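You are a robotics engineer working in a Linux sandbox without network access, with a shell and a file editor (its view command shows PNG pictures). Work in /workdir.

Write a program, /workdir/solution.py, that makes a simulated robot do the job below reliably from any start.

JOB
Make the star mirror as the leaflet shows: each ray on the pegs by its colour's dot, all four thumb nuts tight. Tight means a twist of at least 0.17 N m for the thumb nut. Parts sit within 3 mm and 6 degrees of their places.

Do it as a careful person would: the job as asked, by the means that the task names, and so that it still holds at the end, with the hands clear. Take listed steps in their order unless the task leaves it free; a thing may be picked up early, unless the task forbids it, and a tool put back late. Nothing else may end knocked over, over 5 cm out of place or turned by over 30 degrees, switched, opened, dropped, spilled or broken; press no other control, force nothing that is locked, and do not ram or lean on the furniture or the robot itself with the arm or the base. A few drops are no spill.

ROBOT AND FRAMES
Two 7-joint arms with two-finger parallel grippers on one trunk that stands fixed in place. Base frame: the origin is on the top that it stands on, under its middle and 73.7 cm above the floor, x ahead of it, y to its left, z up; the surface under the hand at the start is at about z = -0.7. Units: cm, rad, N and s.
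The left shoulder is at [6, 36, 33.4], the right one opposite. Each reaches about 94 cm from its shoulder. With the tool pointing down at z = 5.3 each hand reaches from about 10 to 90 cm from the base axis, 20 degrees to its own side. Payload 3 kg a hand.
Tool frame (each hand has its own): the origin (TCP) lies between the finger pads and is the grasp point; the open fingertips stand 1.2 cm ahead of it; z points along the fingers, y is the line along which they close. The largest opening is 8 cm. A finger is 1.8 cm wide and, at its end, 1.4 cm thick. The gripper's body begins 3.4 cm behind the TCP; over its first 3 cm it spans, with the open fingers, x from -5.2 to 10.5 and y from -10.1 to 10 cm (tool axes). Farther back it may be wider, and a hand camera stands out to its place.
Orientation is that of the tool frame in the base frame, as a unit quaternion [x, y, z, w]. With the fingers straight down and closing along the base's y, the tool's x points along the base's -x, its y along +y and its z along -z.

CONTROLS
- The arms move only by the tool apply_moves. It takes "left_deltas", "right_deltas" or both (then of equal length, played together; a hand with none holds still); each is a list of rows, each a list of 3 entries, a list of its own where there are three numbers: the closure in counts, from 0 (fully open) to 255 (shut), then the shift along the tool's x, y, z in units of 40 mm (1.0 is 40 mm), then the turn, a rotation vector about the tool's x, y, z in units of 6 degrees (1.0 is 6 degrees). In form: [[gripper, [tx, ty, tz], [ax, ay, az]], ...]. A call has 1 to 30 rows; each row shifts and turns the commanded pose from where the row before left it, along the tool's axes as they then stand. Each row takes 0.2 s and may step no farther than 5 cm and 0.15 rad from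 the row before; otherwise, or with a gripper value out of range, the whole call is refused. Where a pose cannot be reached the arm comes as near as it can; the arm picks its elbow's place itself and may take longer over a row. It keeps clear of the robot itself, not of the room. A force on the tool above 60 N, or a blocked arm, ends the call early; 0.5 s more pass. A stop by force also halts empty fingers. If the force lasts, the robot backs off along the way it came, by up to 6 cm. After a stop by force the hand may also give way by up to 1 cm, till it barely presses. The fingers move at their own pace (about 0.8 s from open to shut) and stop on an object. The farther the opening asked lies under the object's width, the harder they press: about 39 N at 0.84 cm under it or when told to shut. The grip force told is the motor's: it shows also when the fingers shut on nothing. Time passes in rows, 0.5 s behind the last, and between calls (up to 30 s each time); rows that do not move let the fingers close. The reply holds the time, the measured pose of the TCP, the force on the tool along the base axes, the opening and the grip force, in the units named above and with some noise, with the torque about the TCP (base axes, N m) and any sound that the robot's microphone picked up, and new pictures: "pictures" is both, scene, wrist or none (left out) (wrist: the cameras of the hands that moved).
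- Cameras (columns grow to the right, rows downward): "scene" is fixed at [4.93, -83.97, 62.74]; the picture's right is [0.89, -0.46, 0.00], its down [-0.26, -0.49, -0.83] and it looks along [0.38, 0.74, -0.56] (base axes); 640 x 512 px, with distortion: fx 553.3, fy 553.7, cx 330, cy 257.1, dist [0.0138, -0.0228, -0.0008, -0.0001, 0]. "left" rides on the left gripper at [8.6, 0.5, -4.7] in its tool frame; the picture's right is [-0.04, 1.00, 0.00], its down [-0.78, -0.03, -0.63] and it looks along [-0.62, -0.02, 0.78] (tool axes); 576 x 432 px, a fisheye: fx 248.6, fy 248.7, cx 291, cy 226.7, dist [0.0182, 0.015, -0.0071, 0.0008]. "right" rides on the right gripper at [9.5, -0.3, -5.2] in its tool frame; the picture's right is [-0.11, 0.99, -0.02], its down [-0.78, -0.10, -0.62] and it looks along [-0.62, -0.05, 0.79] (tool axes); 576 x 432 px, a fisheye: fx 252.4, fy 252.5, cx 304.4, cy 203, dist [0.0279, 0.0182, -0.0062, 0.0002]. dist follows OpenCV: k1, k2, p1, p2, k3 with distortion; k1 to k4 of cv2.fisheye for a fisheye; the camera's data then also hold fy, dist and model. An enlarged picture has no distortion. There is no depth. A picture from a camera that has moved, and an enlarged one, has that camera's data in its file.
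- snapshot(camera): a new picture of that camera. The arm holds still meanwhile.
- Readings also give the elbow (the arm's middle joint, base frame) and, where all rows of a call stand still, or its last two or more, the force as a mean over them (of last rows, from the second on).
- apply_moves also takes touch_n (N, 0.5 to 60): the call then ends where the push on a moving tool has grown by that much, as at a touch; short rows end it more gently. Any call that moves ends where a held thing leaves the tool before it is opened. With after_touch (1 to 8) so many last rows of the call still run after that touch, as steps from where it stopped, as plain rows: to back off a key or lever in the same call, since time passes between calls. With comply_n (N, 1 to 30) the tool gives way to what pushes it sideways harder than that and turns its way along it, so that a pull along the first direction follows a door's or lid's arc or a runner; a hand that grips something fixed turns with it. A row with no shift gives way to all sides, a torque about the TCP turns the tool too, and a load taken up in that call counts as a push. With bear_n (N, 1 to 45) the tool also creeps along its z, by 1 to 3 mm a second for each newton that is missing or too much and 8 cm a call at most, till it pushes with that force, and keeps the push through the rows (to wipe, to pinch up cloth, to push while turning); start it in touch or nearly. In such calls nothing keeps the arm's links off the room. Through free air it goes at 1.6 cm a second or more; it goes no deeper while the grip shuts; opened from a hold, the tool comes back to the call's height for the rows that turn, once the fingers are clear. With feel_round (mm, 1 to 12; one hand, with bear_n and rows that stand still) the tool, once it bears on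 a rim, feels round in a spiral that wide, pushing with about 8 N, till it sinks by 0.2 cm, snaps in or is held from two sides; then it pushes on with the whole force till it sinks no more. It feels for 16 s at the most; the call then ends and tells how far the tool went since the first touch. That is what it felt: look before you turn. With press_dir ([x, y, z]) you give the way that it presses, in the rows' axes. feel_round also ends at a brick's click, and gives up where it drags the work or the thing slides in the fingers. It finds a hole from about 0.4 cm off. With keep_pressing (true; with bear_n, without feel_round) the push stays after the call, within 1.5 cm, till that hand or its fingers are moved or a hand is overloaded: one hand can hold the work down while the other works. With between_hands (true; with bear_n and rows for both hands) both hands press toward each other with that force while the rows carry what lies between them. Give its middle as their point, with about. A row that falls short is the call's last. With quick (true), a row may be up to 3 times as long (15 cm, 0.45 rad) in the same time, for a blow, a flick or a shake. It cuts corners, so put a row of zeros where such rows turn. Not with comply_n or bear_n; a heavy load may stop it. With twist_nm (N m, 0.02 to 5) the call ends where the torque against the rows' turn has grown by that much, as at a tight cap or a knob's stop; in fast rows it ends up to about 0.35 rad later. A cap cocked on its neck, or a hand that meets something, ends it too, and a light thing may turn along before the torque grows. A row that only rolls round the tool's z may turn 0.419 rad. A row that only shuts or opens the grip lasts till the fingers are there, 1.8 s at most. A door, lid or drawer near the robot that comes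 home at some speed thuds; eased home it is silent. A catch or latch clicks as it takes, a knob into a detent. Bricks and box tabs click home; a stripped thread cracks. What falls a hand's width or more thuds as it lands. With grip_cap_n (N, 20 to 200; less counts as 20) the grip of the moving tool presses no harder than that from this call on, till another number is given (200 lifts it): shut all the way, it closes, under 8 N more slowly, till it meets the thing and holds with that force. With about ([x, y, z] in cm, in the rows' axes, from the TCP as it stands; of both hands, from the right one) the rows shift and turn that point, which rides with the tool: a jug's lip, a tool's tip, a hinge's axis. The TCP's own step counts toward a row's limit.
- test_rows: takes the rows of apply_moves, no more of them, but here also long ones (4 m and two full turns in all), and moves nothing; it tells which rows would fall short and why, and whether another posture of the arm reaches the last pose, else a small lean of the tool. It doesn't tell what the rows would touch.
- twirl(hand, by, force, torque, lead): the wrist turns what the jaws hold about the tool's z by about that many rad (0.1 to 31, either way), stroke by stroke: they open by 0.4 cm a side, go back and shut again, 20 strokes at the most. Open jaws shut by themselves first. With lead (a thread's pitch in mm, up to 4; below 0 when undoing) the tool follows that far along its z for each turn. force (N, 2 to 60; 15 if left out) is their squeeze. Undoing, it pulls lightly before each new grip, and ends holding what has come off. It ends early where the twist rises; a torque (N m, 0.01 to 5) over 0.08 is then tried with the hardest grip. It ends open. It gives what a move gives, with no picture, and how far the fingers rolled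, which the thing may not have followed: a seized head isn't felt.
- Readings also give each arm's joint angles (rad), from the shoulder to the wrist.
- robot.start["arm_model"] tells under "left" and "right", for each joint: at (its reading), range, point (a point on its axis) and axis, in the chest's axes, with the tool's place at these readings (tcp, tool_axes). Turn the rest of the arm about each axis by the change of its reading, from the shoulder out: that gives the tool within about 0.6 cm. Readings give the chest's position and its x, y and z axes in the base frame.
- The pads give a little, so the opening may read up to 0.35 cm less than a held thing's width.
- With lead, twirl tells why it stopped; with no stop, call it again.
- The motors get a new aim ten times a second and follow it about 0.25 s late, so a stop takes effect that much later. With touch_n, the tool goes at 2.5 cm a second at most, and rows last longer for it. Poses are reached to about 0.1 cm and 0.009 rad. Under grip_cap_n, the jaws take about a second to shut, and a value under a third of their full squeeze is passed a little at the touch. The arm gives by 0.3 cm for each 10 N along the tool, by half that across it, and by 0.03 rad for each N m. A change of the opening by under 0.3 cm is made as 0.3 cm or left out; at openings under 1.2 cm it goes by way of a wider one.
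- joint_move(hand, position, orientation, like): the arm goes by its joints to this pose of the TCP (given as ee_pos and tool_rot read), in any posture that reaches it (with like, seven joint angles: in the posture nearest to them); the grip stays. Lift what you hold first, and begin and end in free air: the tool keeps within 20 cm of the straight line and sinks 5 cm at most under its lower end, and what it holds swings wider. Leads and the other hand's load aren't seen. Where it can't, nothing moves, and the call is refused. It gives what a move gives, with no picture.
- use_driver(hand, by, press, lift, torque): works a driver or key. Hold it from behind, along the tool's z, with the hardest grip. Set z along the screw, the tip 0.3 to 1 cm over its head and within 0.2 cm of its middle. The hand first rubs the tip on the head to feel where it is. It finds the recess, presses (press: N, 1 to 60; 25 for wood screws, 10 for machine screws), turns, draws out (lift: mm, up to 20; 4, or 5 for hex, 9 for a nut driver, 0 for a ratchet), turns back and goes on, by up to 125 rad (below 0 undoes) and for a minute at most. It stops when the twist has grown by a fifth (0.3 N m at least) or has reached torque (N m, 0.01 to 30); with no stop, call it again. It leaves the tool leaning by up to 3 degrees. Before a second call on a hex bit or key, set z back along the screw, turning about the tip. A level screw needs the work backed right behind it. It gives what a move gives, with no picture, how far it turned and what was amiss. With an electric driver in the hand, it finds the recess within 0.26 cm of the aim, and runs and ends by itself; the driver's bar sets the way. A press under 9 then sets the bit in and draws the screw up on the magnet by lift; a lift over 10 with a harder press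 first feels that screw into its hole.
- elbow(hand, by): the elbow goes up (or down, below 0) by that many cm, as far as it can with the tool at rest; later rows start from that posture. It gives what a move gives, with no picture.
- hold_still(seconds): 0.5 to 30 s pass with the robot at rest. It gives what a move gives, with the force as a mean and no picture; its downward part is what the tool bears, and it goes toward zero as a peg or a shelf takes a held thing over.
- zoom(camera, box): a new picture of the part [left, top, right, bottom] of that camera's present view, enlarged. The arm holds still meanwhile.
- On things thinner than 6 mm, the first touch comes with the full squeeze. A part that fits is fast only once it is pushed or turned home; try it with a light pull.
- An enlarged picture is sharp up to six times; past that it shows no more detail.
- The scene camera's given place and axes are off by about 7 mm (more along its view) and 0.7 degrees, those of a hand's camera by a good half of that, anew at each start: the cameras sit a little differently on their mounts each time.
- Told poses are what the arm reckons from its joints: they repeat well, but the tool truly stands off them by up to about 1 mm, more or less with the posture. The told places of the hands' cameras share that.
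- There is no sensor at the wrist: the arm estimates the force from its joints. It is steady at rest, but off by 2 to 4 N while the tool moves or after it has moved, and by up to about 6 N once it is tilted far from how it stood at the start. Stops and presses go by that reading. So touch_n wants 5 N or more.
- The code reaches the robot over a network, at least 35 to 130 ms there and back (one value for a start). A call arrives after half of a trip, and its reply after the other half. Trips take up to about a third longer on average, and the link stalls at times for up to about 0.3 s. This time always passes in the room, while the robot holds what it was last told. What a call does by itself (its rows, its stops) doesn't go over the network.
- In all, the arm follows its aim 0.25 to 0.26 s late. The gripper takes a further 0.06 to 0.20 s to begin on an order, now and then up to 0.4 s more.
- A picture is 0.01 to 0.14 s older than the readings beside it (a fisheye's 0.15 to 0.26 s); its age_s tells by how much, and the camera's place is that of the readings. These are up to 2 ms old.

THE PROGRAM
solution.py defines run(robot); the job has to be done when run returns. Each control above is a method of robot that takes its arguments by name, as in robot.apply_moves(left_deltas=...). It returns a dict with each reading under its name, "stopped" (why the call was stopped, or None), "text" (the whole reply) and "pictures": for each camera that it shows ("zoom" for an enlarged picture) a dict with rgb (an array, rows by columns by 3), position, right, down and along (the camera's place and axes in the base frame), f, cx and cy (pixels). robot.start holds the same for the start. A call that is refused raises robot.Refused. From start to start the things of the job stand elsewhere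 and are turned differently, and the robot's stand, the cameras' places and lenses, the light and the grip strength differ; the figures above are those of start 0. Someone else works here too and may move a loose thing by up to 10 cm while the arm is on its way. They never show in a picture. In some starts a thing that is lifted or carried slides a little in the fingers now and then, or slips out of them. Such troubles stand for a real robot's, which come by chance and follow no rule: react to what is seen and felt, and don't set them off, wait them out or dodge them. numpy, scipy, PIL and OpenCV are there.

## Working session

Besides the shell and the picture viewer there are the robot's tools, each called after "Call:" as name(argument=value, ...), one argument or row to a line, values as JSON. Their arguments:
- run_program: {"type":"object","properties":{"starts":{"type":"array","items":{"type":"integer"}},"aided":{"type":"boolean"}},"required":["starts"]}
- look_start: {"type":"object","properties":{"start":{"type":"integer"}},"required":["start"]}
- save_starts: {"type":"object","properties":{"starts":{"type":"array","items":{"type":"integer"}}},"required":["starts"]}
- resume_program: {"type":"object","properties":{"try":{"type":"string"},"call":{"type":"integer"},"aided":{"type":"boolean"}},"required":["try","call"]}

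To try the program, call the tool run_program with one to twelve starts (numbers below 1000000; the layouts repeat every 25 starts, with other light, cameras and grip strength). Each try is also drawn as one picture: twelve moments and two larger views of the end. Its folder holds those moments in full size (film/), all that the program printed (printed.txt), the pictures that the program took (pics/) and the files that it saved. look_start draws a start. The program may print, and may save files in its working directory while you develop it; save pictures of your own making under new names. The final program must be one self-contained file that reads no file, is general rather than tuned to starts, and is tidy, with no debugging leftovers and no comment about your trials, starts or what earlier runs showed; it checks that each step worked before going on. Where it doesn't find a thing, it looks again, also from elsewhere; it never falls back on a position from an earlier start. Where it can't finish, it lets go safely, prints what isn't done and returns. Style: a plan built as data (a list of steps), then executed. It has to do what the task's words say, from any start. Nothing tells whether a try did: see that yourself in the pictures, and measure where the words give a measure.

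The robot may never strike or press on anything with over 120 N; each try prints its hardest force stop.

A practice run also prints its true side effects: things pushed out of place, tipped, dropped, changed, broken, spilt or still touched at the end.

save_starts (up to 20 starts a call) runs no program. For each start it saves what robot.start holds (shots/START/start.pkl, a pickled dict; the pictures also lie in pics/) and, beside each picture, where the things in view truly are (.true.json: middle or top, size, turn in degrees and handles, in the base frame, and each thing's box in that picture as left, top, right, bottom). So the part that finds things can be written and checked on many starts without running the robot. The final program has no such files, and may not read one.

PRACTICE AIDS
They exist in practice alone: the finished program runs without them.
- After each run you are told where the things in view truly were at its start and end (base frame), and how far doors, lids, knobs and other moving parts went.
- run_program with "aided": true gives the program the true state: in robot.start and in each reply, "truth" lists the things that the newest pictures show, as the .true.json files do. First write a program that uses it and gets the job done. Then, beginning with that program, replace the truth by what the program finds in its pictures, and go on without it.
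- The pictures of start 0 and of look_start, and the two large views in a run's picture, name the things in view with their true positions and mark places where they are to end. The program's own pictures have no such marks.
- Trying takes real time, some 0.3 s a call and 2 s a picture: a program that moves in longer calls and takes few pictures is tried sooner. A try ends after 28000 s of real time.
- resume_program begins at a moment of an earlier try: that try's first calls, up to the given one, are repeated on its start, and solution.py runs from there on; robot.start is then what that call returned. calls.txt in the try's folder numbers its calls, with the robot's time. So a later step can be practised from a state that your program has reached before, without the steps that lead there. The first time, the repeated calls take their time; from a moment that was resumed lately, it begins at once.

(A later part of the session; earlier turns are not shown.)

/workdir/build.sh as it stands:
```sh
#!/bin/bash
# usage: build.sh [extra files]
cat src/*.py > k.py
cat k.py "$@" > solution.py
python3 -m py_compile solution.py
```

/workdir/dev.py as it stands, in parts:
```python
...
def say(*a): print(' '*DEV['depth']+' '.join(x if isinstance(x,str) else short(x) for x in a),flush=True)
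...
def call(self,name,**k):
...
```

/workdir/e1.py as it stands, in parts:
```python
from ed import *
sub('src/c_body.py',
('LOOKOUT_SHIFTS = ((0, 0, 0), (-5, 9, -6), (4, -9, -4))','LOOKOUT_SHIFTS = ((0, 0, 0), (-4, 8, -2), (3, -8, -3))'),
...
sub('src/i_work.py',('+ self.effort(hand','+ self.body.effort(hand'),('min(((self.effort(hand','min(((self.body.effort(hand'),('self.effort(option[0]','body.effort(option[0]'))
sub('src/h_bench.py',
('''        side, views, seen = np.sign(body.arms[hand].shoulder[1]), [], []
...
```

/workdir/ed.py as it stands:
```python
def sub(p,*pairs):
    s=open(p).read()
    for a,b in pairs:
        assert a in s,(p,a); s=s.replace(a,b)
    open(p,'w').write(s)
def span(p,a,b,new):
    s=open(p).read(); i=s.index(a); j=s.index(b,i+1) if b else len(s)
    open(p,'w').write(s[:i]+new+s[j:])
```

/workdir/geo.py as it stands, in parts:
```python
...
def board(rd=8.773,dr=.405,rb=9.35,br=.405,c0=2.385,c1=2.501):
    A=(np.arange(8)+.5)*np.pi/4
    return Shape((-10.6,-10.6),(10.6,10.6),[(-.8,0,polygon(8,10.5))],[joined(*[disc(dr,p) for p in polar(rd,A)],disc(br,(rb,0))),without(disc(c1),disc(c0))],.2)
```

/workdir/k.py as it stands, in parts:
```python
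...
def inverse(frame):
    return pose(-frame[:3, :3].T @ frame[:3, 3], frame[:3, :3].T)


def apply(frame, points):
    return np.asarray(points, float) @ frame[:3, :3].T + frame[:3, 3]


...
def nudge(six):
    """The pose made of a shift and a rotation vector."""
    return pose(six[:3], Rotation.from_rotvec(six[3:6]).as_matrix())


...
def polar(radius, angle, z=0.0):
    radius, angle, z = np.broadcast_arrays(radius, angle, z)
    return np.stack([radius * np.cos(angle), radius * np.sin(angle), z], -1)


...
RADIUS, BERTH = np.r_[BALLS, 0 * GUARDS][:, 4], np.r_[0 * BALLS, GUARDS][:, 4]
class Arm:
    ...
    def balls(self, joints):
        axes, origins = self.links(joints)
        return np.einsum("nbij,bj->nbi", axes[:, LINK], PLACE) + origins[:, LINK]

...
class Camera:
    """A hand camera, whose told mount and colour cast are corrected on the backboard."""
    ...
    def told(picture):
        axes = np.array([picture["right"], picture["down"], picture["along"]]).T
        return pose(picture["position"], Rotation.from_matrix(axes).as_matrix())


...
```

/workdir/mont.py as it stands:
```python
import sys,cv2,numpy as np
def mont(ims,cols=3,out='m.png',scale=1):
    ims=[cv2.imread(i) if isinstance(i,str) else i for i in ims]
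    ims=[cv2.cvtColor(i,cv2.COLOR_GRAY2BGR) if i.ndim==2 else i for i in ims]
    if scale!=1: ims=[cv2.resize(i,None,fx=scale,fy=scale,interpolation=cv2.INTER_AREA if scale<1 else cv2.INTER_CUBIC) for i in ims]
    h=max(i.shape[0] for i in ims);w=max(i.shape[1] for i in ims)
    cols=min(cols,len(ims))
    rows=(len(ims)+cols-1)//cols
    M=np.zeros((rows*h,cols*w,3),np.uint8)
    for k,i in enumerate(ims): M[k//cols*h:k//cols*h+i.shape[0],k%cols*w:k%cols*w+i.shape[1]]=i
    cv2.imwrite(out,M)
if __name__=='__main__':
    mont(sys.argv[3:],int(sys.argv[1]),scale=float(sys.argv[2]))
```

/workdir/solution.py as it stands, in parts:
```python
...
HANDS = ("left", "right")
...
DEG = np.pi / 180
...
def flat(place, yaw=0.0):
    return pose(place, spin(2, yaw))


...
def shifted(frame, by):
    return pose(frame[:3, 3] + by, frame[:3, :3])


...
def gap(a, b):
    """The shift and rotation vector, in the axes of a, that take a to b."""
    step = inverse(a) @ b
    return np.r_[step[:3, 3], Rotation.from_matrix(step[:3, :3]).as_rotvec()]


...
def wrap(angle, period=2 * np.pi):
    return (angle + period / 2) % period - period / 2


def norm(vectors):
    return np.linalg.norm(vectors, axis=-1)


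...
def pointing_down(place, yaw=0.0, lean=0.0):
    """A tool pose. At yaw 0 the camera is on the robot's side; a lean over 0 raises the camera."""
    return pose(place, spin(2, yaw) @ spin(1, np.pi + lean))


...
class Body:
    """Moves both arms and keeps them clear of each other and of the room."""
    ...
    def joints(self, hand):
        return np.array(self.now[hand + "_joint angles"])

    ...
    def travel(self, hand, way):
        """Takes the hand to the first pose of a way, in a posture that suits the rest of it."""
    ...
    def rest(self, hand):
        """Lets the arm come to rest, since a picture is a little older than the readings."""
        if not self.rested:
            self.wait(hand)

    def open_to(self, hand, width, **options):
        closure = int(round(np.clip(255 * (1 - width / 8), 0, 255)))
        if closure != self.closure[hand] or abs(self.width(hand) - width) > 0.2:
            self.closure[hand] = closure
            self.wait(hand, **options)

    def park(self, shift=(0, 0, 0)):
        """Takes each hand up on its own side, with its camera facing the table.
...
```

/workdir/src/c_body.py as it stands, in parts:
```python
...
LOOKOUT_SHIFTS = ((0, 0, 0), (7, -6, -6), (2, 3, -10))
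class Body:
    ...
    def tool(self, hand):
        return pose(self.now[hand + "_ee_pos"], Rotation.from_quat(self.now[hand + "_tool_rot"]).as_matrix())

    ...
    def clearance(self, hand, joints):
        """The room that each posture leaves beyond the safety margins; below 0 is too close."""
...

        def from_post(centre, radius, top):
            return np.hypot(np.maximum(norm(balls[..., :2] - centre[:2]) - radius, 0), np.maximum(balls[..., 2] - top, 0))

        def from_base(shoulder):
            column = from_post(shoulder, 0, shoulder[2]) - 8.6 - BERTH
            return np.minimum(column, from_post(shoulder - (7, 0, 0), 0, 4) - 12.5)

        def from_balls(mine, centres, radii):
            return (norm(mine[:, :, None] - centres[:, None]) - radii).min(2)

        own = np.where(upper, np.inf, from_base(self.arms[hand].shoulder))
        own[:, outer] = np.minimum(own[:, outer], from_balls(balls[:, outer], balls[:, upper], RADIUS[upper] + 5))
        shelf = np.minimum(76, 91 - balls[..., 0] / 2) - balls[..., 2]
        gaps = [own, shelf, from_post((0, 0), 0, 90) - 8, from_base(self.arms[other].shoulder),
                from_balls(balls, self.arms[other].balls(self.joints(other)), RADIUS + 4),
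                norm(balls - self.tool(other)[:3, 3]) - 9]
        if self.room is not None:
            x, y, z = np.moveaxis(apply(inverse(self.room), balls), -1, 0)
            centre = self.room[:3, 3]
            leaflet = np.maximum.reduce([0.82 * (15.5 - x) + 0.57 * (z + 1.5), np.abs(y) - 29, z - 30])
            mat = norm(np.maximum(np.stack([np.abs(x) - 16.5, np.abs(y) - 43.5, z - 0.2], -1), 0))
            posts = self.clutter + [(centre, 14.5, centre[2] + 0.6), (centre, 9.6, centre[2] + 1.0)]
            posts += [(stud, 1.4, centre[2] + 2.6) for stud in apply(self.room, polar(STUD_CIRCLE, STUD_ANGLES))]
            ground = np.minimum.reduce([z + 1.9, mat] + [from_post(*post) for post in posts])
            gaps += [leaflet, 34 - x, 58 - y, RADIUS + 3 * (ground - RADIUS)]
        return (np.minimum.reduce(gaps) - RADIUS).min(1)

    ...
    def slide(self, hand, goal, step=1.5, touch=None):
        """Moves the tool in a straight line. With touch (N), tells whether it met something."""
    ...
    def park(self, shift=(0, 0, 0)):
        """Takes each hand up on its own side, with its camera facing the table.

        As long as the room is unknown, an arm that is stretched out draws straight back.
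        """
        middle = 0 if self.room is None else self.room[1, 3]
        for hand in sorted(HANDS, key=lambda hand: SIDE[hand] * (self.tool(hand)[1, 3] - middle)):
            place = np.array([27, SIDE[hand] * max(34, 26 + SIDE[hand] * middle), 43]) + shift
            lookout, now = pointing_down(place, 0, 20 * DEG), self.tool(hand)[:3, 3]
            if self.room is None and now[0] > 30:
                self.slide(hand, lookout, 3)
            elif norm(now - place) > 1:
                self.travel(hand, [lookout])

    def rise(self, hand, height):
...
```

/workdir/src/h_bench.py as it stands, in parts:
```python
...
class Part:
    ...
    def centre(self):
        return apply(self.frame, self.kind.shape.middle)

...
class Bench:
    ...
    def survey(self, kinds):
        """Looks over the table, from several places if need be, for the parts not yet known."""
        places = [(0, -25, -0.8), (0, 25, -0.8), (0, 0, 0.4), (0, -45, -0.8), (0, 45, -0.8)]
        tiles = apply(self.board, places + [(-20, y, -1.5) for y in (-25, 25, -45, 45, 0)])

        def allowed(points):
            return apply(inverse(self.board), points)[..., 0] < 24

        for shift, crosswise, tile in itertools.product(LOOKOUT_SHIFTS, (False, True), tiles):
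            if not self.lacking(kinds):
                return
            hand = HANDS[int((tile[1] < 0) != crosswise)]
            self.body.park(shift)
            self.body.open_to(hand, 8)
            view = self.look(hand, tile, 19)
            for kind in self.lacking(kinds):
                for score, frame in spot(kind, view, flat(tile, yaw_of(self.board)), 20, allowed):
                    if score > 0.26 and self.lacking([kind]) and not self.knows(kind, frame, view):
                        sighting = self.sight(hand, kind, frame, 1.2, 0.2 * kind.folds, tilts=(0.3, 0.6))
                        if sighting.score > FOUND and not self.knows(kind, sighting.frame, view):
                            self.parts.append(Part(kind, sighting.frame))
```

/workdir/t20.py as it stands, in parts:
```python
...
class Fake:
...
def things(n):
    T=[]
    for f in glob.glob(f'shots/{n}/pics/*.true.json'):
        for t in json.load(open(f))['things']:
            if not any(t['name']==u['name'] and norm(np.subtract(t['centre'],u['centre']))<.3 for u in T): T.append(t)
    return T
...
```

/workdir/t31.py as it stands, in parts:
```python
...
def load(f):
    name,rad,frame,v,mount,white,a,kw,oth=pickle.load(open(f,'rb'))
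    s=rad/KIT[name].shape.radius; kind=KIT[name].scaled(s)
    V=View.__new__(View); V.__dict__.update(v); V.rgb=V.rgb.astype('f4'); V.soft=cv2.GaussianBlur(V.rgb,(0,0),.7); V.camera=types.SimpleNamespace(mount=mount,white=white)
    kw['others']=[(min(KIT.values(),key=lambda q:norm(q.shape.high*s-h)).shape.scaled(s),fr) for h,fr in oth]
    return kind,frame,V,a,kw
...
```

```bash
cd /workdir && cat x5.py; cat t23.py; cat t28.py; cat > t43.py <<'EOF'
from t20 import *
for n in range(18):
    try: s=pickle.load(open(f'shots/{n}/start.pkl','rb'))
    except Exception: continue
    T=things(n); b=[t for t in T if 'leaf' in t['name']][0]; r=np.mean([t['centre'][:2] for t in T if 'ray' in t['name']],0)
    print(n,r.round(0),b['yaw']+90,'L',np.round(s['left_ee_pos']),np.array(s['left_joint angles'])[:5],'R',np.round(s['right_ee_pos']),np.array(s['right_joint angles'])[:5],np.round(s['pictures']['scene']['position']))
print([k for k in s]); print(s['text'][-400:])
EOF
python3 t43.py; cat runs/035_start17/calls.txt; grep -n -i "force\|stop" runs/035_start12/calls.txt | head -30
```

```text
@wrapped
def run(robot):
    B=Body(robot); out=[]; B.park(); B.room=flat((38.4,14,1),-13.3*DEG); B.park()
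    base=B.arms['right'].shoulder*(1,1,0)
    for h in HANDS:
        B.open_to(h,5.2)
        for z,az in ((7,44),):
          for lean in (-25,0,25,45):
            for yaw in range(-180,180,30):
                P=lambda r,z=z: pointing_down(base+polar(r,az*DEG,z),yaw*DEG,lean*DEG)
                ok=[r for r in np.arange(12,26,1.) if B.effort(h,[P(r+4,z+2),P(r+4),P(r)])<99]
                if not ok: say(h,lean,yaw,'none'); continue
                r=ok[0]+4
                try: B.travel(h,[P(r,z+2),P(r),P(r-4)])
                except Trouble as e: say(str(e)); continue
                for zz in (z,2):
                    marks=[B.aim[h]]+[P(r-.3*k,zz) for k in range(29)]
                    rows=[[B.closure[h],(s[:3]/4).tolist(),(s[3:]/(6*DEG)).tolist()] for s in [gap(a,b) for a,b in zip(marks,marks[1:])]]
                    t=robot.test_rows(**{h+'_deltas':rows})['text']
                    out.append((h,lean,yaw,zz,r,B.joints(h),B.joints(HANDS[h=='left']),marks,t)); say(h,lean,yaw,zz,r,t[:400].replace('\n',' | '))
                    pickle.dump(out,open('probe.pkl','wb'))
        B.park()
from t20 import *
n=int(sys.argv[1]); R,B,N,F=setup(n); seats=[s.seat for s in make_plan(['pink']*8) if s.action=='check']
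p=[p for p in N.parts if p.kind.name=='thumb nut'][0]; N.parts=[p]; rng=np.random.default_rng(0)
print('board',N.board[:3,3]); bs=(-75,-50,-25,0,25,50,75); print('   ',' '.join('%5d'%b for b in bs))
for r in (11.2,12,12.5,13,13.5,14,15,16):
    row=[]; t=time.time()
    for b in bs:
        c=np.array([6,36,0])+polar(r,b*DEG); x,y,_=apply(inverse(N.board),c); on=abs(x)<16.8*N.scale and abs(y)<44*N.scale
        p.frame=flat(c+UP*(N.board[2,3]-(.85 if on else 1.72)),rng.uniform(0,1)); m=F.choose(p,seats[-1-rng.integers(4)])
        row.append(('%s%3.0f'%(m.hand[0],np.arcsin(m.source[2,0])/DEG) if m else '  --')+' m'[int(on)])
    print(r,' '.join(row),'%.1fs'%((time.time()-t)/7))
from t20 import *
import itertools
R,B,N,F=setup(0); home=dict(B.now); N.parts=[]
def note(*a): print('   ',*a)
for bx,by,yw in [(36,-4,3),(33,23,2),(33,24,6),(31,30,12),(31,30,-12),(32,34,0),(39,30,-10),(31,-10,10),(39,-10,-15),(39,-10,15),(31,10,15),(31,10,-15)]:
    B.now=dict(home); N.board=B.room=flat((bx,by,1),yw*DEG); t=time.time(); out=[]
    try:
        for s in LOOKOUT_SHIFTS[::-1]: B.park(s); out.append(min(B.clearance(h,B.joints(h))[0] for h in HANDS))
        for hand in HANDS:
            side=SIDE[hand]; R.n=0; fl=0
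            for y, z, yaw in ((5, 19, 0), (5, 10, 0), (-4, 10, 0), (0, 9, -1.2), (0, 9, 1.2), (0, 8, 0)):
                place = N.board[:3, 3] + (0, side * y, z)
                place[0] += max(0, 33 - norm(place[:2] - B.arms[hand].shoulder[:2]))
                try: B.travel(hand, [pointing_down(place, side * yaw)]); fl+=abs(B.joints(hand)[4])>1
                except Trouble as e: note(e,yaw)
            centre=N.board[:3,3]
            way = B.easiest(hand, [[pointing_down(centre + (TIP + z) * UP, yaw) for z in (6, 2)] for yaw in STUD_ANGLES])
            try: B.travel(hand,way)
            except Trouble as e: note('feel',e)
            out+=[R.n,fl,B.joints(hand)[4]]
            B.park()
        hand=N.near_hand(); B.travel(hand,[pointing_down(B.room[:3, 3] + (3, 0, 16), 0, 20 * DEG)]); B.park()
        for a in STUD_ANGLES:
            def way(yaw):
                tool = pointing_down(apply(N.board,polar(4.2,a,1.65+TIP)), yaw)
                return way_down(tool) + [tool @ flat((0, 0, 0), roll) for roll in np.linspace(-0.5, np.pi + 0.5, 6)]
            out.append(min(B.effort(h,way(y)) for h,y in itertools.product(HANDS, np.arange(12) * np.pi / 6)))
    except Trouble as e: note('X',e)
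    print(bx,by,yw,np.array(out),'%.0fs'%(time.time()-t))
0 [37. -4.] 3.0 L [49. 20. 34.] [ 0.18 -0.27  0.16  2.33  0.05] R [ 59. -28.  24.] [ 0.09  0.07  0.07  2.24 -0.01] [  5. -84.  63.]
1 [38. 11.] -2.0 L [38. 41. 29.] [-0.22 -0.67  0.08  2.81  0.06] R [66.  0. 26.] [ 0.47  0.55  0.09  1.47 -0.05] [  4.  -1. 108.]
2 [36. -2.] -3.0 L [61. 30. 30.] [ 0.09  0.06  0.02  2.08 -0.  ] R [ 52. -16.  34.] [ 0.3  -0.13  0.1   2.2   0.02] [  5.  11. 107.]
3 [37. 18.] -1.0 L [39. 57. 27.] [-0.58 -0.41  0.01  2.65  0.01] R [55.  9. 26.] [ 0.68  0.42  0.07  1.67 -0.03] [  0.  -7. 109.]
4 [39.  4.] -8.0 L [58. 17. 31.] [ 0.22  0.04  0.12  2.06 -0.01] R [ 61. -22.  29.] [ 0.15  0.1   0.09  2.04 -0.01] [-9.  0. 89.]
5 [35.  4.] 1.0 L [46. 32. 33.] [ 0.02 -0.44  0.08  2.52  0.04] R [61. -7. 27.] [ 0.39  0.27  0.1   1.87 -0.03] [  3.   5. 108.]
6 [37. 12.] -5.0 L [52. 47. 31.] [-0.25 -0.21  0.01  2.36  0.  ] R [68. -7. 33.] [ 0.38  0.43  0.08  1.49 -0.03] [-9.  1. 89.]
7 [33. 18.] 10.0 L [44. 39. 34.] [-0.09 -0.52  0.01  2.57  0.01] R [ 50. -14.  33.] [ 0.38 -0.14  0.08  2.24  0.01] [ 18. -76.  34.]
8 [33. 23.] 2.0 L [ 7. 67. 32.] [-1.54 -0.78 -0.01  2.79 -0.01] R [52.  3. 27.] [ 0.61  0.22  0.1   1.94 -0.03] [-17.  31. 146.]
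9 [37. -0.] -6.0 L [60. 34. 30.] [0.04 0.01 0.   2.13 0.  ] R [ 56. -19.  26.] [ 0.24  0.02  0.08  2.25 -0.  ] [  2.   3. 110.]
10 [33. 24.] 6.0 L [35. 48. 30.] [ 0.05 -0.8  -0.43  2.81 -0.34] R [55.  5. 32.] [ 0.61  0.28  0.09  1.72 -0.03] [  2.  40. 110.]
11 [38. 14.] -14.0 L [45. 50. 31.] [-0.34 -0.38  0.    2.53  0.  ] R [48.  9. 26.] [ 0.74  0.26  0.08  1.92 -0.03] [-35. -29.  73.]
12 [38.  2.] -7.0 L [51. 32. 31.] [-0.01 -0.26  0.09  2.43  0.03] R [ 59. -12.  29.] [ 0.36  0.13  0.07  2.01 -0.01] [ 11.   3. 112.]
13 [31. 11.] -30.0 L [41. 48. 29.] [-0.35 -0.49  0.02  2.68  0.01] R [56.  5. 32.] [ 0.62  0.3   0.08  1.68 -0.03] [-35. -32.  74.]
14 [35.  5.] -8.0 L [52. 42. 29.] [-0.17 -0.2   0.04  2.4   0.01] R [51. -8. 25.] [ 0.48  0.06  0.07  2.24 -0.01] [-9.  1. 89.]
15 [31. 13.] -13.0 L [44. 35. 35.] [ 0.03 -0.55 -0.01  2.56 -0.01] R [52. -3. 29.] [ 0.54  0.09  0.08  2.06 -0.01] [-22. -16.  98.]
16 [34. 11.] -2.0 L [41. 49. 28.] [-0.41 -0.47  0.04  2.7   0.02] R [52.  5. 28.] [ 0.63  0.26  0.1   1.87 -0.03] [-9.  2. 89.]
17 [37. -5.] 9.0 L [58. -0. 29.] [ 0.56  0.29  0.05  1.8  -0.02] R [ 48. -47.  29.] [-0.26 -0.28  0.01  2.5   0.  ] [ -6.  -9. 140.]
['stopped', 'text', 'clock', 'left_ee_pos', 'left_tool_rot', 'left_ft_force', 'left_moment', 'left_width', 'left_grip_force', 'left_joint angles', 'left_elbow', 'right_ee_pos', 'right_tool_rot', 'right_ft_force', 'right_moment', 'right_width', 'right_grip_force', 'right_joint angles', 'right_elbow', 'chest position', 'chest axes', 'pictures', 'arm_model']
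 26.62, 61.4]
right_ee_pos: [48.27, -46.74, 28.92]
right_tool_rot: [0.0, 1.0, 0.0, 0.0]
right_ft_force: [0.0, 0.0, 0.0]
right_moment: [0.0, 0.0, 0.0]
right_width: 8.0
right_grip_force: 0.1
right_joint angles: [-0.258, -0.281, 0.01, 2.496, 0.003, 0.929, -0.251]
right_elbow: [5.2, -35.7, 66.1]
chest position: [0.01, -0.01, 33.39]
chest axes: [[1.0, -0.0004, 0.0], [0.0004, 1.0, 0.0], [0.0, 0.0, 1.0]]
1 5.0 s apply_moves
2 6.9 s apply_moves
3 9.0 s apply_moves
4 10.9 s joint_move
5 13.0 s joint_move
6 14.9 s joint_move
```

```bash
cd /workdir && cat > t44.py <<'EOF'
from t20 import *
from mont import mont
ims=[]
for n in (0,13,7,17,8,15):
    s=pickle.load(open(f'shots/{n}/start.pkl','rb')); p=s['pictures']['scene']; C=Camera.told(p)
    print(n,[l for l in s['text'].split('\n') if 'head' in l])
    def pr(P):
        q=apply(inverse(C),P); K=np.array([[p['f'],0,p['cx']],[0,p['fy'],p['cy']],[0,0,1.]])
        return cv2.projectPoints(q.reshape(-1,1,3),np.zeros(3),np.zeros(3),K,np.array(p['dist'],float))[0][:,0]
    c=pr(np.array([[0,0,14.]]))[0]; S=2.4; o=c-105
    im=cv2.warpAffine(p['rgb'][...,::-1].copy(),np.array([[S,0,-S*o[0]],[0,S,-S*o[1]]]),(504,504),flags=cv2.INTER_CUBIC)
    im=(255*(im/255.)**.6).astype('u1')
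    for z in (0,5,10,20,30):
        for q in pr(polar(5,np.linspace(0,6.28,30),z)): cv2.circle(im,tuple(((q-o)*S).astype(int)),1,(0,255,0),-1)
    for q in pr(np.array([[x,0,10.] for x in range(0,13)])): cv2.circle(im,tuple(((q-o)*S).astype(int)),1,(0,0,255),-1)
    ims.append(im)
mont(ims,3)
EOF
python3 t44.py
```

```text
0 []
13 []
7 []
17 []
8 []
15 []
```

View /workdir/m.png

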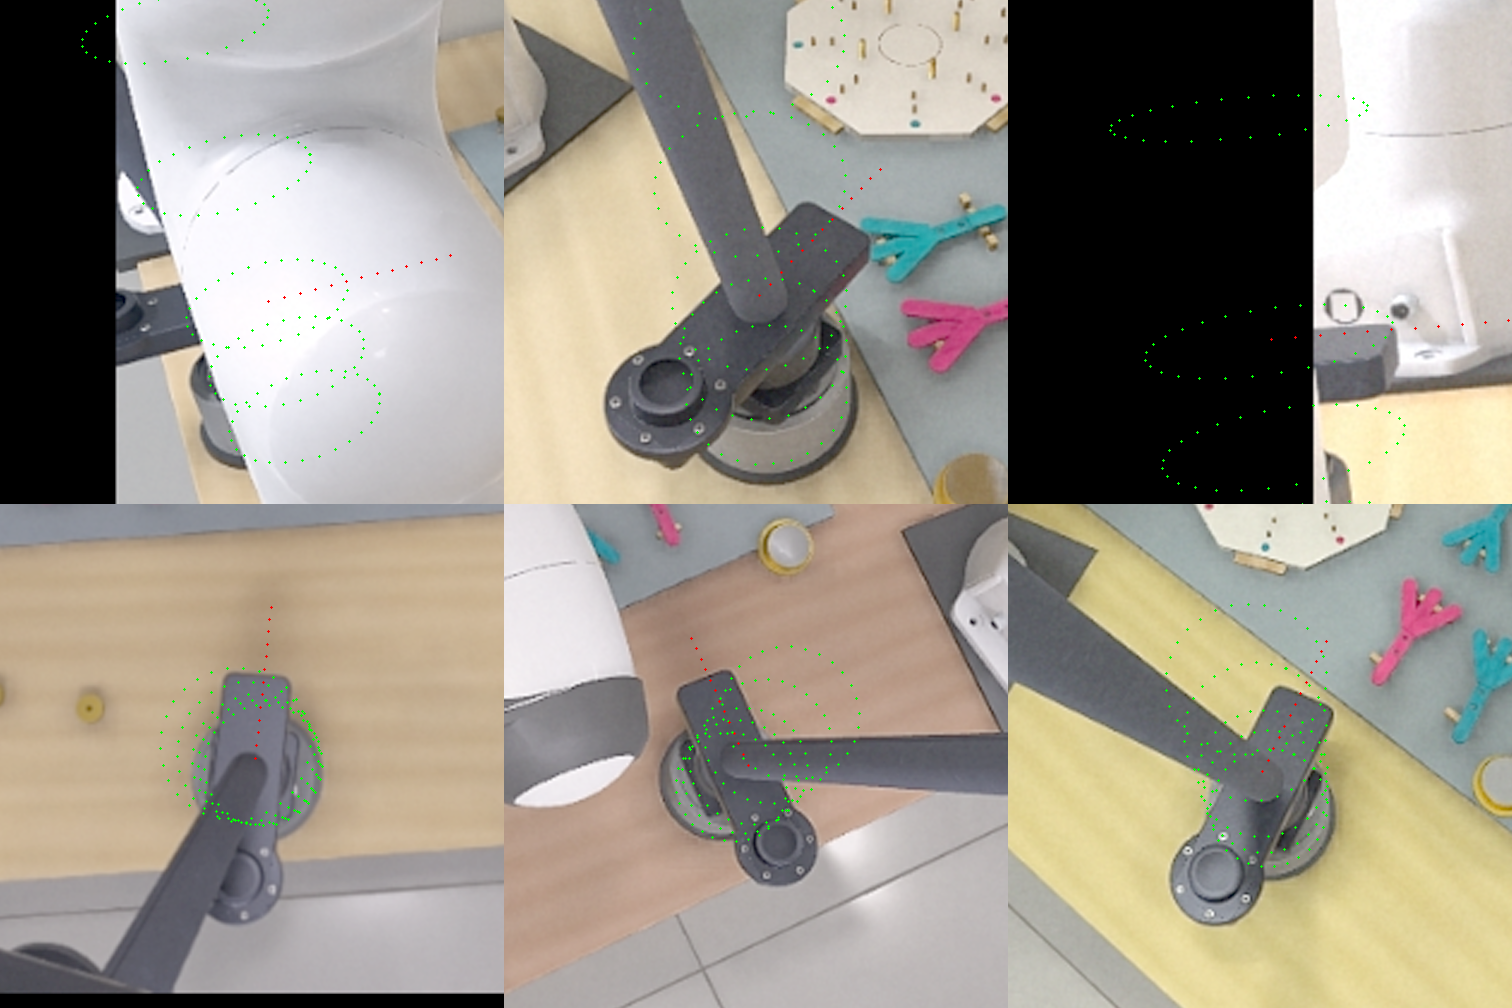

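```bash
cd /workdir && cp solution.py final_v1.py && cat > x8.py <<'EOF'
@wrapped
def run(robot):
    B=Body(robot); out=[]; B.park(); B.room=flat((31.4,10.6,1),-30*DEG); B.park()
    h='right'; B.open_to(h,5.2)
    B.travel(h,[pointing_down((28,-10,20),0)])
    B.rest(h)
    for k in HANDS:
        p=B.call('snapshot',camera=k)['pictures'][k]; pickle.dump(p,open(k+'.pkl','wb'))
    for az,r in ((0,26),(-50,24),(-90,19)):
        for z in (1,8,16,30):
            for rel in (0,90,-90,180):
                yaw=az+rel
                P=lambda r,z=z: pointing_down(polar(r,az*DEG,z),yaw*DEG)
                y1=wrap(yaw*DEG-1)+1
                marks=[B.aim[h],pointing_down((28,-10,20),y1/2),pointing_down((28,-10,20),y1),shifted(P(r),(8,0,0))]+[P(r-(r-3)/26*k) for k in range(27)]
                rows=[[B.closure[h],(s[:3]/4).tolist(),(s[3:]/(6*DEG)).tolist()] for s in [gap(a,b) for a,b in zip(marks,marks[1:])]]
                t=robot.test_rows(**{h+'_deltas':rows})['text']
                out.append((h,az,z,rel,B.joints(h),marks,t)); say(az,z,rel,t[:300].replace('\n',' | '))
                pickle.dump(out,open('probe.pkl','wb'))
EOF
./build.sh dev.py x8.py && echo ok
```

```text
ok
```

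Call:
run_program(
  starts=[13],
  aided=true,
)

```text
start 13: the program ran to its end; ended at 14 s after 56 calls; force stops 0; side effects: none; picture: runs/037_start13/film.png
truly, at the start (base frame, cm): forked ray middle [38.3, 36.9, 1.3], turned 152.0 degrees; forked ray middle [34.7, 30.3, 1.3], turned -26.0 degrees; forked ray middle [12.4, -7.7, 1.3], turned 148.0 degrees; forked ray middle [28.3, -8.4, 1.3], turned 135.0 degrees; forked ray middle [23.6, -14.9, 1.3], turned -34.0 degrees; forked ray middle [16.4, -1.5, 1.3], turned 148.0 degrees; forked ray middle [46.8, 22.6, 1.3], turned -20.0 degrees; forked ray middle [50.5, 29.9, 1.3], turned 140.0 degrees; hanger strap middle [55.4, 37.4, 1.3], turned -121.0 degrees; round mirror middle [1.8, -13.9, 1.1], turned 104.0 degrees; clamp ring middle [19.5, -22.7, 1.4], turned 30.0 degrees; thumb nut middle [27.9, 42.9, 0.1], turned -115.0 degrees; thumb nut middle [38.7, 49.3, 1.0], turned -32.0 degrees; thumb nut middle [48.0, 39.0, 1.0], turned -110.0 degrees; thumb nut middle [44.9, 44.0, 1.0], turned -50.0 degrees; leaflet middle [55.7, -2.4, 12.7], turned -120.0 degrees
truly, at the end (base frame, cm): forked ray middle [38.3, 36.9, 1.3], turned 152.0 degrees; forked ray middle [34.7, 30.3, 1.3], turned -26.0 degrees; forked ray middle [12.4, -7.7, 1.3], turned 148.0 degrees; forked ray middle [28.3, -8.4, 1.3], turned 135.0 degrees; forked ray middle [23.6, -14.9, 1.3], turned -34.0 degrees; forked ray middle [16.4, -1.5, 1.3], turned 148.0 degrees; forked ray middle [46.8, 22.6, 1.3], turned -20.0 degrees; forked ray middle [50.5, 29.9, 1.3], turned 140.0 degrees; hanger strap middle [55.4, 37.4, 1.3], turned -121.0 degrees; round mirror middle [1.8, -13.9, 1.1], turned 104.0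 degrees; clamp ring middle [19.5, -22.7, 1.4], turned 30.0 degrees; thumb nut middle [27.9, 42.9, 0.1], turned -115.0 degrees; thumb nut middle [38.7, 49.3, 1.0], turned -32.0 degrees; thumb nut middle [48.0, 39.0, 1.0], turned -110.0 degrees; thumb nut middle [44.9, 44.0, 1.0], turned -50.0 degrees; eight-sided backboard middle [31.2, 10.8, 1.8], turned -121.0 degrees
```

```bash
cd /workdir && ls runs | tail -3 && ls -la final_v1.py && grep -c "development logging" final_v1.py; head -4 runs/037_start13/log.txt | cut -c1-400; echo ...; cut -c1-130 runs/037_start13/log.txt | tail -46
```

```text
035_start16
035_start17
037_start13
-rw-r--r-- 1 agent agent 76783 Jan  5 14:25 final_v1.py
0
0 1 0 right hand would fall short: row 18, 19, 20, 21, 22, 23, 24, 25, 26, 27, 28, 29, 30 (row 18: the arm would meet the robot's body; short by 0.7 cm and 0.0 rad; no clear posture reaches the last pose from here)
0 1 90 right hand would fall short: row 17, 18, 19, 20, 21, 22, 23, 24, 25, 26, 27, 28, 29, 30 (row 17: the arm would meet the robot's body; short by 0.9 cm and 0.0 rad; no clear posture reaches the last pose from here)
0 1 -90 right hand would fall short: row 17, 18, 19, 20, 21, 22, 23, 24, 25, 26, 27, 28, 29, 30 (row 17: the arm would meet the robot's body; short by 0.8 cm and 0.0 rad; no clear posture reaches the last pose from here)
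0 1 180 right hand would fall short: row 25, 26, 27, 28, 29, 30 (row 25: the arm would meet the robot's body; short by 1.1 cm and 0.0 rad; no clear posture reaches the last pose from here)
...
0 1 180 right hand would fall short: row 25, 26, 27, 28, 29, 30 (row 25: the arm would meet the robot's body; short by 1.1 cm and 
0 8 0 right hand would fall short: row 21, 22, 23, 24, 25, 26, 27, 28, 29, 30 (row 21: the arm would meet the robot's body; short 
0 8 90 right hand would fall short: row 21, 22, 23, 24, 25, 26, 27, 28, 29, 30 (row 21: the arm would meet the robot's body; short
0 8 -90 right hand would fall short: row 16, 17, 18, 19, 20, 21, 22, 23, 24, 25, 26, 27, 28, 29, 30 (row 16: the arm would meet th
0 8 180 right hand would fall short: row 27, 28, 29, 30 (row 27: the arm would meet the robot's body; short by 0.9 cm and 0.0 rad;
0 16 0 right hand would fall short: row 23, 24, 25, 26, 27, 28, 29, 30 (row 23: the arm would meet the robot's body; short by 0.8 
0 16 90 right hand would fall short: row 23, 24, 25, 26, 27, 28, 29, 30 (row 23: the arm would meet the robot's body; short by 0.4
0 16 -90 right hand would fall short: row 15, 16, 17, 18, 19, 20, 21, 22, 23, 24, 25, 26, 27, 28, 29, 30 (row 15: the arm would me
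0 16 180 right hand would fall short: row 29, 30 (row 29: the arm would meet the robot's body; short by 0.9 cm and 0.0 rad; no cle
0 30 0 right hand would fall short: row 26, 27, 28, 29, 30 (row 26: the arm would meet the robot's body; short by 0.3 cm and 0.0 r
0 30 90 right hand would fall short: row 27, 28, 29, 30 (row 27: the arm would meet the robot's body; short by 0.9 cm and 0.0 rad;
0 30 -90 right hand would fall short: row 16, 17, 18, 19, 20, 21, 22, 23, 24, 25, 26, 27, 28, 29, 30 (row 16: the arm would meet t
0 30 180 every row is in reach
-50 1 0 right hand would fall short: row 4, 15, 17, 18, 19, 20, 21, 22, 23, 24, 25, 26, 27, 28, 29, 30 (row 4: the arm would meet 
-50 1 90 right hand would fall short: row 4, 5, 13, 16, 17, 18, 19, 20, 21, 22, 23, 24, 25, 26, 27, 28, 29, 30 (row 4: the arm wou
-50 1 -90 right hand would fall short: row 3, 4, 5, 6, 7, 8, 9, 10, 11, 12, 13, 14, 15, 16, 17, 18, 19, 20, 21, 22, 23, 24, 25, 26
-50 1 180 right hand would fall short: row 15, 23, 24, 25, 26, 27, 28, 29, 30 (row 15: the arm would meet the robot's body; short 
-50 8 0 right hand would fall short: row 4, 5, 6, 7, 8, 9, 10, 11, 12, 13, 14, 15, 16, 17, 19, 20, 21, 22, 23, 24, 25, 26, 27, 28,
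-50 8 90 right hand would fall short: row 4, 5, 6, 7, 8, 9, 10, 11, 12, 13, 14, 15, 16, 17, 20, 21, 22, 23, 24, 25, 26, 27, 28, 29
-50 8 -90 right hand would fall short: row 3, 4, 5, 6, 7, 8, 9, 10, 11, 12, 13, 14, 15, 16, 17, 18, 19, 20, 21, 22, 23, 24, 25, 26
-50 8 180 right hand would fall short: row 4, 5, 6, 7, 8, 9, 10, 11, 12, 13, 14, 15, 16, 17, 26, 27, 28, 29, 30 (row 4: joint 4 at
-50 16 0 right hand would fall short: row 3, 4, 5, 6, 7, 8, 9, 10, 11, 12, 13, 14, 15, 16, 17, 21, 22, 23, 24, 25, 26, 27, 28, 29,
-50 16 90 right hand would fall short: row 3, 4, 5, 6, 7, 8, 9, 10, 11, 12, 13, 14, 15, 16, 17, 21, 22, 23, 24, 25, 26, 27, 28, 29
-50 16 -90 right hand would fall short: row 3, 4, 5, 6, 7, 8, 9, 10, 11, 12, 13, 14, 15, 16, 17, 18, 19, 20, 21, 22, 23, 24, 25, 2
-50 16 180 right hand would fall short: row 3, 4, 5, 6, 7, 8, 9, 10, 11, 12, 13, 14, 15, 16, 17, 21, 27, 28, 29, 30 (row 3: joint 
-50 30 0 right hand would fall short: row 27 (row 27: the arm would meet the robot's body; short by 0.8 cm and 0.0 rad; another po
-50 30 90 every row is in reach
-50 30 -90 every row is in reach
-50 30 180 every row is in reach
-90 1 0 right hand would fall short: row 3, 4, 5, 6, 7, 8, 9, 10, 11, 12, 13, 14, 15, 16, 17, 18, 19, 20, 21, 22, 23, 24, 25, 26, 
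-90 1 90 right hand would fall short: row 3, 4, 5, 6, 7, 8, 9, 10, 11, 12, 13, 14, 15, 16, 17, 18, 19, 20, 21, 22, 23, 24, 25, 26,
-90 1 -90 right hand would fall short: row 3, 4, 5, 6, 7, 8, 9, 10, 11, 12, 13, 14, 15, 16, 17, 18, 19, 20, 21, 22, 23, 24, 25, 26
-90 1 180 right hand would fall short: row 3, 4, 5, 6, 7, 8, 9, 10, 11, 12, 13, 14, 22, 23, 24, 25, 26, 27, 28, 29, 30 (row 3: joi
-90 8 0 right hand would fall short: row 3, 4, 5, 6, 7, 8, 9, 10, 11, 12, 13, 14, 15, 16, 17, 18, 19, 20, 21, 22, 23, 24, 25, 26, 
-90 8 90 right hand would fall short: row 3, 4, 5, 6, 7, 8, 9, 10, 11, 12, 13, 14, 15, 16, 17, 18, 19, 20, 21, 22, 23, 24, 25, 26,
-90 8 -90 right hand would fall short: row 3, 4, 5, 6, 7, 8, 9, 10, 11, 12, 13, 14, 15, 16, 17, 18, 19, 20, 21, 22, 23, 24, 25, 26
-90 8 180 right hand would fall short: row 3, 4, 5, 6, 7, 8, 9, 10, 11, 12, 13, 14, 15, 16, 17, 18, 19, 20, 24, 25, 26, 27, 28, 29
-90 16 0 right hand would fall short: row 3, 4, 5, 6, 7, 8, 9, 10, 11, 12, 13, 14, 15, 16, 17, 18, 19, 20, 21, 22, 23, 24, 25, 26,
-90 16 90 right hand would fall short: row 3, 4, 5, 6, 7, 8, 9, 10, 11, 12, 13, 14, 15, 16, 17, 18, 19, 20, 21, 22, 23, 24, 25, 26
-90 16 -90 right hand would fall short: row 3, 4, 5, 6, 7, 8, 9, 10, 11, 12, 13, 14, 15, 16, 17, 18, 19, 20, 21, 22, 23, 24, 25, 2
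-90 16 180 right hand would fall short: row 3, 4, 5, 6, 7, 8, 9, 10, 11, 12, 13, 14, 15, 16, 17, 18, 24, 25, 26, 27, 28, 29, 30 (r
-90 30 0 right hand would fall short: row 3, 4, 5, 6, 7, 8, 9, 10, 11, 12, 13, 14, 15, 16, 17, 18, 19, 20, 21, 22, 23, 24, 25, 26,
-90 30 90 right hand would fall short: row 3, 4, 5, 6, 7, 8, 9, 10, 11, 12, 13, 14, 15, 16, 17, 18, 19, 20, 27 (row 3: the arm wou
-90 30 -90 right hand would fall short: row 3, 4, 5, 6, 7, 8, 9, 10, 11, 12, 13, 14, 15, 16, 17, 18, 27, 28, 29, 30 (row 3: the ar
-90 30 180 right hand would fall short: row 3, 4, 5, 6, 7, 8, 9, 10, 11, 12, 13, 14, 15, 16, 17, 18, 27, 28, 29, 30 (row 3: the ar
END 31.117838382720947 11.2
```

```bash
cd /workdir && cp final_v1.py solution.py && cat > t45.py <<'EOF'
from t20 import *
import re
out=pickle.load(open('runs/037_start13/probe.pkl','rb')); tab={}
for h,az,z,rel,q,marks,t in out:
    m=re.search(r'row ([\d, ]+) \(row (\d+): ([^;]*); short by ([\d.]+)',t)
    if not m: tab.setdefault((az,z),[]).append('  free '); continue
    rows=[int(x) for x in m[1].split(',')]; k=rows[-1]
    while k-1 in rows: k-=1
    r=norm(marks[k][:2,3])+(float(m[4]) if int(m[2])==k else .7)
    tab.setdefault((az,z),[]).append('%5.1f%s '%(r,'?' if rows[-1]<30 or k<5 else ' '))
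print('az z | camera-in, end(+90), end(-90), back-in')
for k,v in tab.items(): print(k,*v)
EOF
python3 t45.py
```

```text
az z | camera-in, end(+90), end(-90), back-in
(0, 1)  14.3    15.4    15.3     8.5  
(0, 8)  11.8    11.4    16.3     6.6  
(0, 16)  10.0     9.6    17.2     4.8  
(0, 30)   6.8     6.6    16.1     free 
(-50, 1)  14.2    15.0    35.8?    9.4  
(-50, 8)  12.6    11.8    35.1?    6.9  
(-50, 16)  11.0    11.0    32.4?    6.1  
(-50, 30)   6.2?    free    free    free 
(-90, 1)  37.2?   37.0?   37.2?    8.6  
(-90, 8)  34.7?   34.7?   34.7?    7.4  
(-90, 16)  32.3?   32.3?   32.3?    7.4  
(-90, 30)  24.0?    5.5?    5.5     5.5  
```

```bash
cd /workdir && python3 - <<'EOF'
from ed import *
sub('src/c_body.py',
('''        def from_post(centre, radius, top):
            return np.hypot(np.maximum(norm(balls[..., :2] - centre[:2]) - radius, 0), np.maximum(balls[..., 2] - top, 0))
''','''        def outside(*distances):
            return norm(np.maximum(np.stack(distances, -1), 0))

        def from_post(centre, radius, top):
            return outside(norm(balls[..., :2] - centre[:2]) - radius, balls[..., 2] - top)
'''),
('''        shelf = np.minimum(76, 91 - balls[..., 0] / 2) - balls[..., 2]
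        gaps = [own, shelf, from_post((0, 0), 0, 90) - 8, from_base(self.arms[other].shoulder),
''','''        x, y, z = np.moveaxis(balls, -1, 0)
        shelf, mast = np.minimum(76, 91 - x / 2) - z, np.hypot(x + 0.18 * (z - 10), y) - 4
        foot = np.minimum(from_post((0, 0), 5.7, 5), outside(x - 7, np.abs(y) - 3.2, z - 11)) - 0.8
        gaps = [own, shelf, mast, foot, from_base(self.arms[other].shoulder),
'''),
('''        if self.room is not None:
            x, y, z = np.moveaxis(apply''','''        if self.room is None:
            gaps.append(outside(x + 4, 46 - y))     # a wall may stand close by the left base
        else:
            x, y, z = np.moveaxis(apply'''),
('''norm(np.maximum(np.stack([np.abs(x) - 16.5, np.abs(y) - 43.5, z - 0.2], -1), 0))''','''outside(np.abs(x) - 16.5, np.abs(y) - 43.5, z - 0.2)'''),
('''            lookout, now = pointing_down(place, 0, 20 * DEG), self.tool(hand)[:3, 3]
            if self.room is None and now[0] > 30:
                self.slide(hand, lookout, 3)
            elif norm(now - place) > 1:
                self.travel(hand, [lookout])
''','''            lookout, start = pointing_down(place, 0, 20 * DEG), self.tool(hand)
            if self.room is None and start[0, 3] > 40:
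                for share in (1 / 3, 2 / 3):
                    self.travel(hand, [start @ nudge(share * gap(start, lookout))])
            if norm(start[:3, 3] - place) > 1 or self.clearance(hand, self.joints(hand))[0] < -0.5:
                self.travel(hand, [lookout])
'''))
sub('src/h_bench.py',
('''        tiles = apply(self.board, places + [(-20, y, -1.5) for y in (-25, 25, -45, 45, 0)])
''','''        tiles = [*apply(self.board, places + [(-20, y, -1.5) for y in (-25, 25, -45, 45, 0)])]
        tiles += [np.array([8, y, self.board[2, 3] - 1.7]) for y in (-17, 17)]
'''))
EOF
./build.sh && cat > t46.py <<'EOF'
from t20 import *
for n in map(int,sys.argv[1:]):
    R=Fake(n); B=R.body=Body(R); T=things(n)
    b=[t for t in T if 'leaf' in t['name']][0]; r=[t for t in T if 'ray' in t['name']]
    room=flat((*np.mean([t['centre'][:2] for t in r],0),r[0]['foot_top_z'][0]+.1),(b['yaw']+90)*DEG)
    worst=[]; jm=R.joint_move
    def spy(hand,like,**k):
        q=np.linspace(B.joints(hand),like,20); old=B.room; B.room=room; c=B.clearance(hand,q).min(); B.room=old
        worst.append((c,(60-apply(inverse(room),B.arms[hand].balls(q))[...,1]-RADIUS).min())); return jm(hand,like=like,**k)
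    R.joint_move=spy
    try:
        B.park(); print(n,R.n,np.min(worst,0),B.joints('left'),end=' ')
        for s in LOOKOUT_SHIFTS: B.park(s)
        B.room=room
        for s in LOOKOUT_SHIFTS: B.park(s)
        print(R.n,np.min(worst,0))
    except Trouble as e: print(n,e)
EOF
python3 t46.py $(seq 0 17); python3 t20.py 0 0 13 17 15
cat > t44.py <<'EOF'
from t20 import *
from mont import mont
ims=[]
for n in (11,13,17,8,15,10):
    s=pickle.load(open(f'shots/{n}/start.pkl','rb')); p=s['pictures']['scene']; C=Camera.told(p)
    def pr(P):
        q=apply(inverse(C),P); K=np.array([[p['f'],0,p['cx']],[0,p['fy'],p['cy']],[0,0,1.]])
        return cv2.projectPoints(q.reshape(-1,1,3),np.zeros(3),np.zeros(3),K,np.array(p['dist'],float))[0][:,0]
    im=p['rgb'][...,::-1].copy(); z=np.arange(10,70,2.)
    for q in pr(np.c_[-.18*(z-10),0*z,z]): cv2.circle(im,tuple(np.clip(q,-99,999).astype(int)),2,(0,255,0),-1)
    ims.append(im)
mont(ims,3,scale=.7)
EOF
python3 t44.py
```

```text
0 7 [-0.2   5.66] [-0.31 -0.91  0.25  2.51  0.14  1.87 -0.17] 17 [-0.2   5.66]
1 5 [-0.55 19.4 ] [-0.31 -0.91  0.25  2.51  0.14  1.87 -0.17] 15 [-0.55 19.4 ]
2 9 [-0.06 10.44] [-0.31 -0.91  0.25  2.51  0.14  1.87 -0.17] 19 [-0.06 10.33]
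3 5 [ 0.99 10.98] [-0.31 -0.91  0.25  2.51  0.14  1.87 -0.17] 15 [ 0.99 10.98]
4 13 [0.   8.72] [-0.31 -0.91  0.25  2.51  0.14  1.87 -0.17] 23 [0.   8.72]
5 8 [ 0.01 14.08] [-0.31 -0.91  0.25  2.51  0.14  1.87 -0.17] 18 [ 0.01 14.08]
6 the right arm finds no clear way to [ 54. -16.  36.]
7 8 [ 0.14 24.93] [-0.31 -0.91  0.25  2.51  0.14  1.87 -0.17] 18 [ 0.14 20.75]
8 5 [0.36 4.7 ] [-0.31 -0.91  0.25  2.51  0.14  1.87 -0.17] 15 [0.36 4.7 ]
9 7 [ 0.16 12.09] [-0.31 -0.91  0.25  2.51  0.14  1.87 -0.17] 17 [ 0.16 12.09]
10 5 [ 0.08 24.13] [-0.31 -0.91  0.25  2.51  0.14  1.87 -0.17] 15 [ 0.08 20.61]
11 8 [0.25 6.47] [-0.31 -0.91  0.25  2.51  0.14  1.87 -0.17] 18 [0.25 6.47]
12 10 [ 0.17 17.12] [-0.31 -0.91  0.25  2.51  0.14  1.87 -0.17] 20 [ 0.17 15.89]
13 8 [-2.01 13.17] [-0.31 -0.91  0.25  2.51  0.14  1.87 -0.17] 13 the right arm finds no clear way to [ 34. -40.  37.]
14 8 [ 0.13 10.59] [-0.31 -0.91  0.25  2.51  0.14  1.87 -0.17] 18 [ 0.13 10.59]
15 7 [-4.92 25.06] [-0.31 -0.91  0.25  2.51  0.14  1.87 -0.17] 17 [-4.92 21.27]
16 7 [ 0.94 11.49] [-0.31 -0.91  0.25  2.51  0.14  1.87 -0.17] 17 [ 0.94 11.49]
17 7 [-23.13 -21.13] [ 1.75 -1.68 -0.7   2.42 -0.48  2.28  1.47] 22 [-23.13 -21.13]
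13 high mirror left [  1.8  -13.9    1.15] [ 0.85  0.45  0.57  2.44 -1.42  0.07 -2.25] [ 0.7   0.13  0.13  2.62 -0.26  0.73 -0.25] [ 1.    2.    9.15  0.    0.   20.    6.07  0.08]Traceback (most recent call last):
  File "/workdir/t20.py", line 38, in <module>
    R,B,N,F=setup(n); seats=[s.seat for s in make_plan(['pink']*8) if s.action=='fit']; home=dict(B.now)
            ~~~~~^^^
  File "/workdir/t20.py", line 34, in setup
    B.park(); return R,B,N,Fitter(B,N)
    ~~~~~~^^
  File "/workdir/k.py", line 492, in park
    self.travel(hand, [lookout])
    ~~~~~~~~~~~^^^^^^^^^^^^^^^^^
  File "/workdir/k.py", line 413, in travel
    raise Trouble(f"the {hand} arm finds no clear way to {np.round(way[0][:3, 3])}")
k.Trouble: the left arm finds no clear way to [27. 34. 43.]
```

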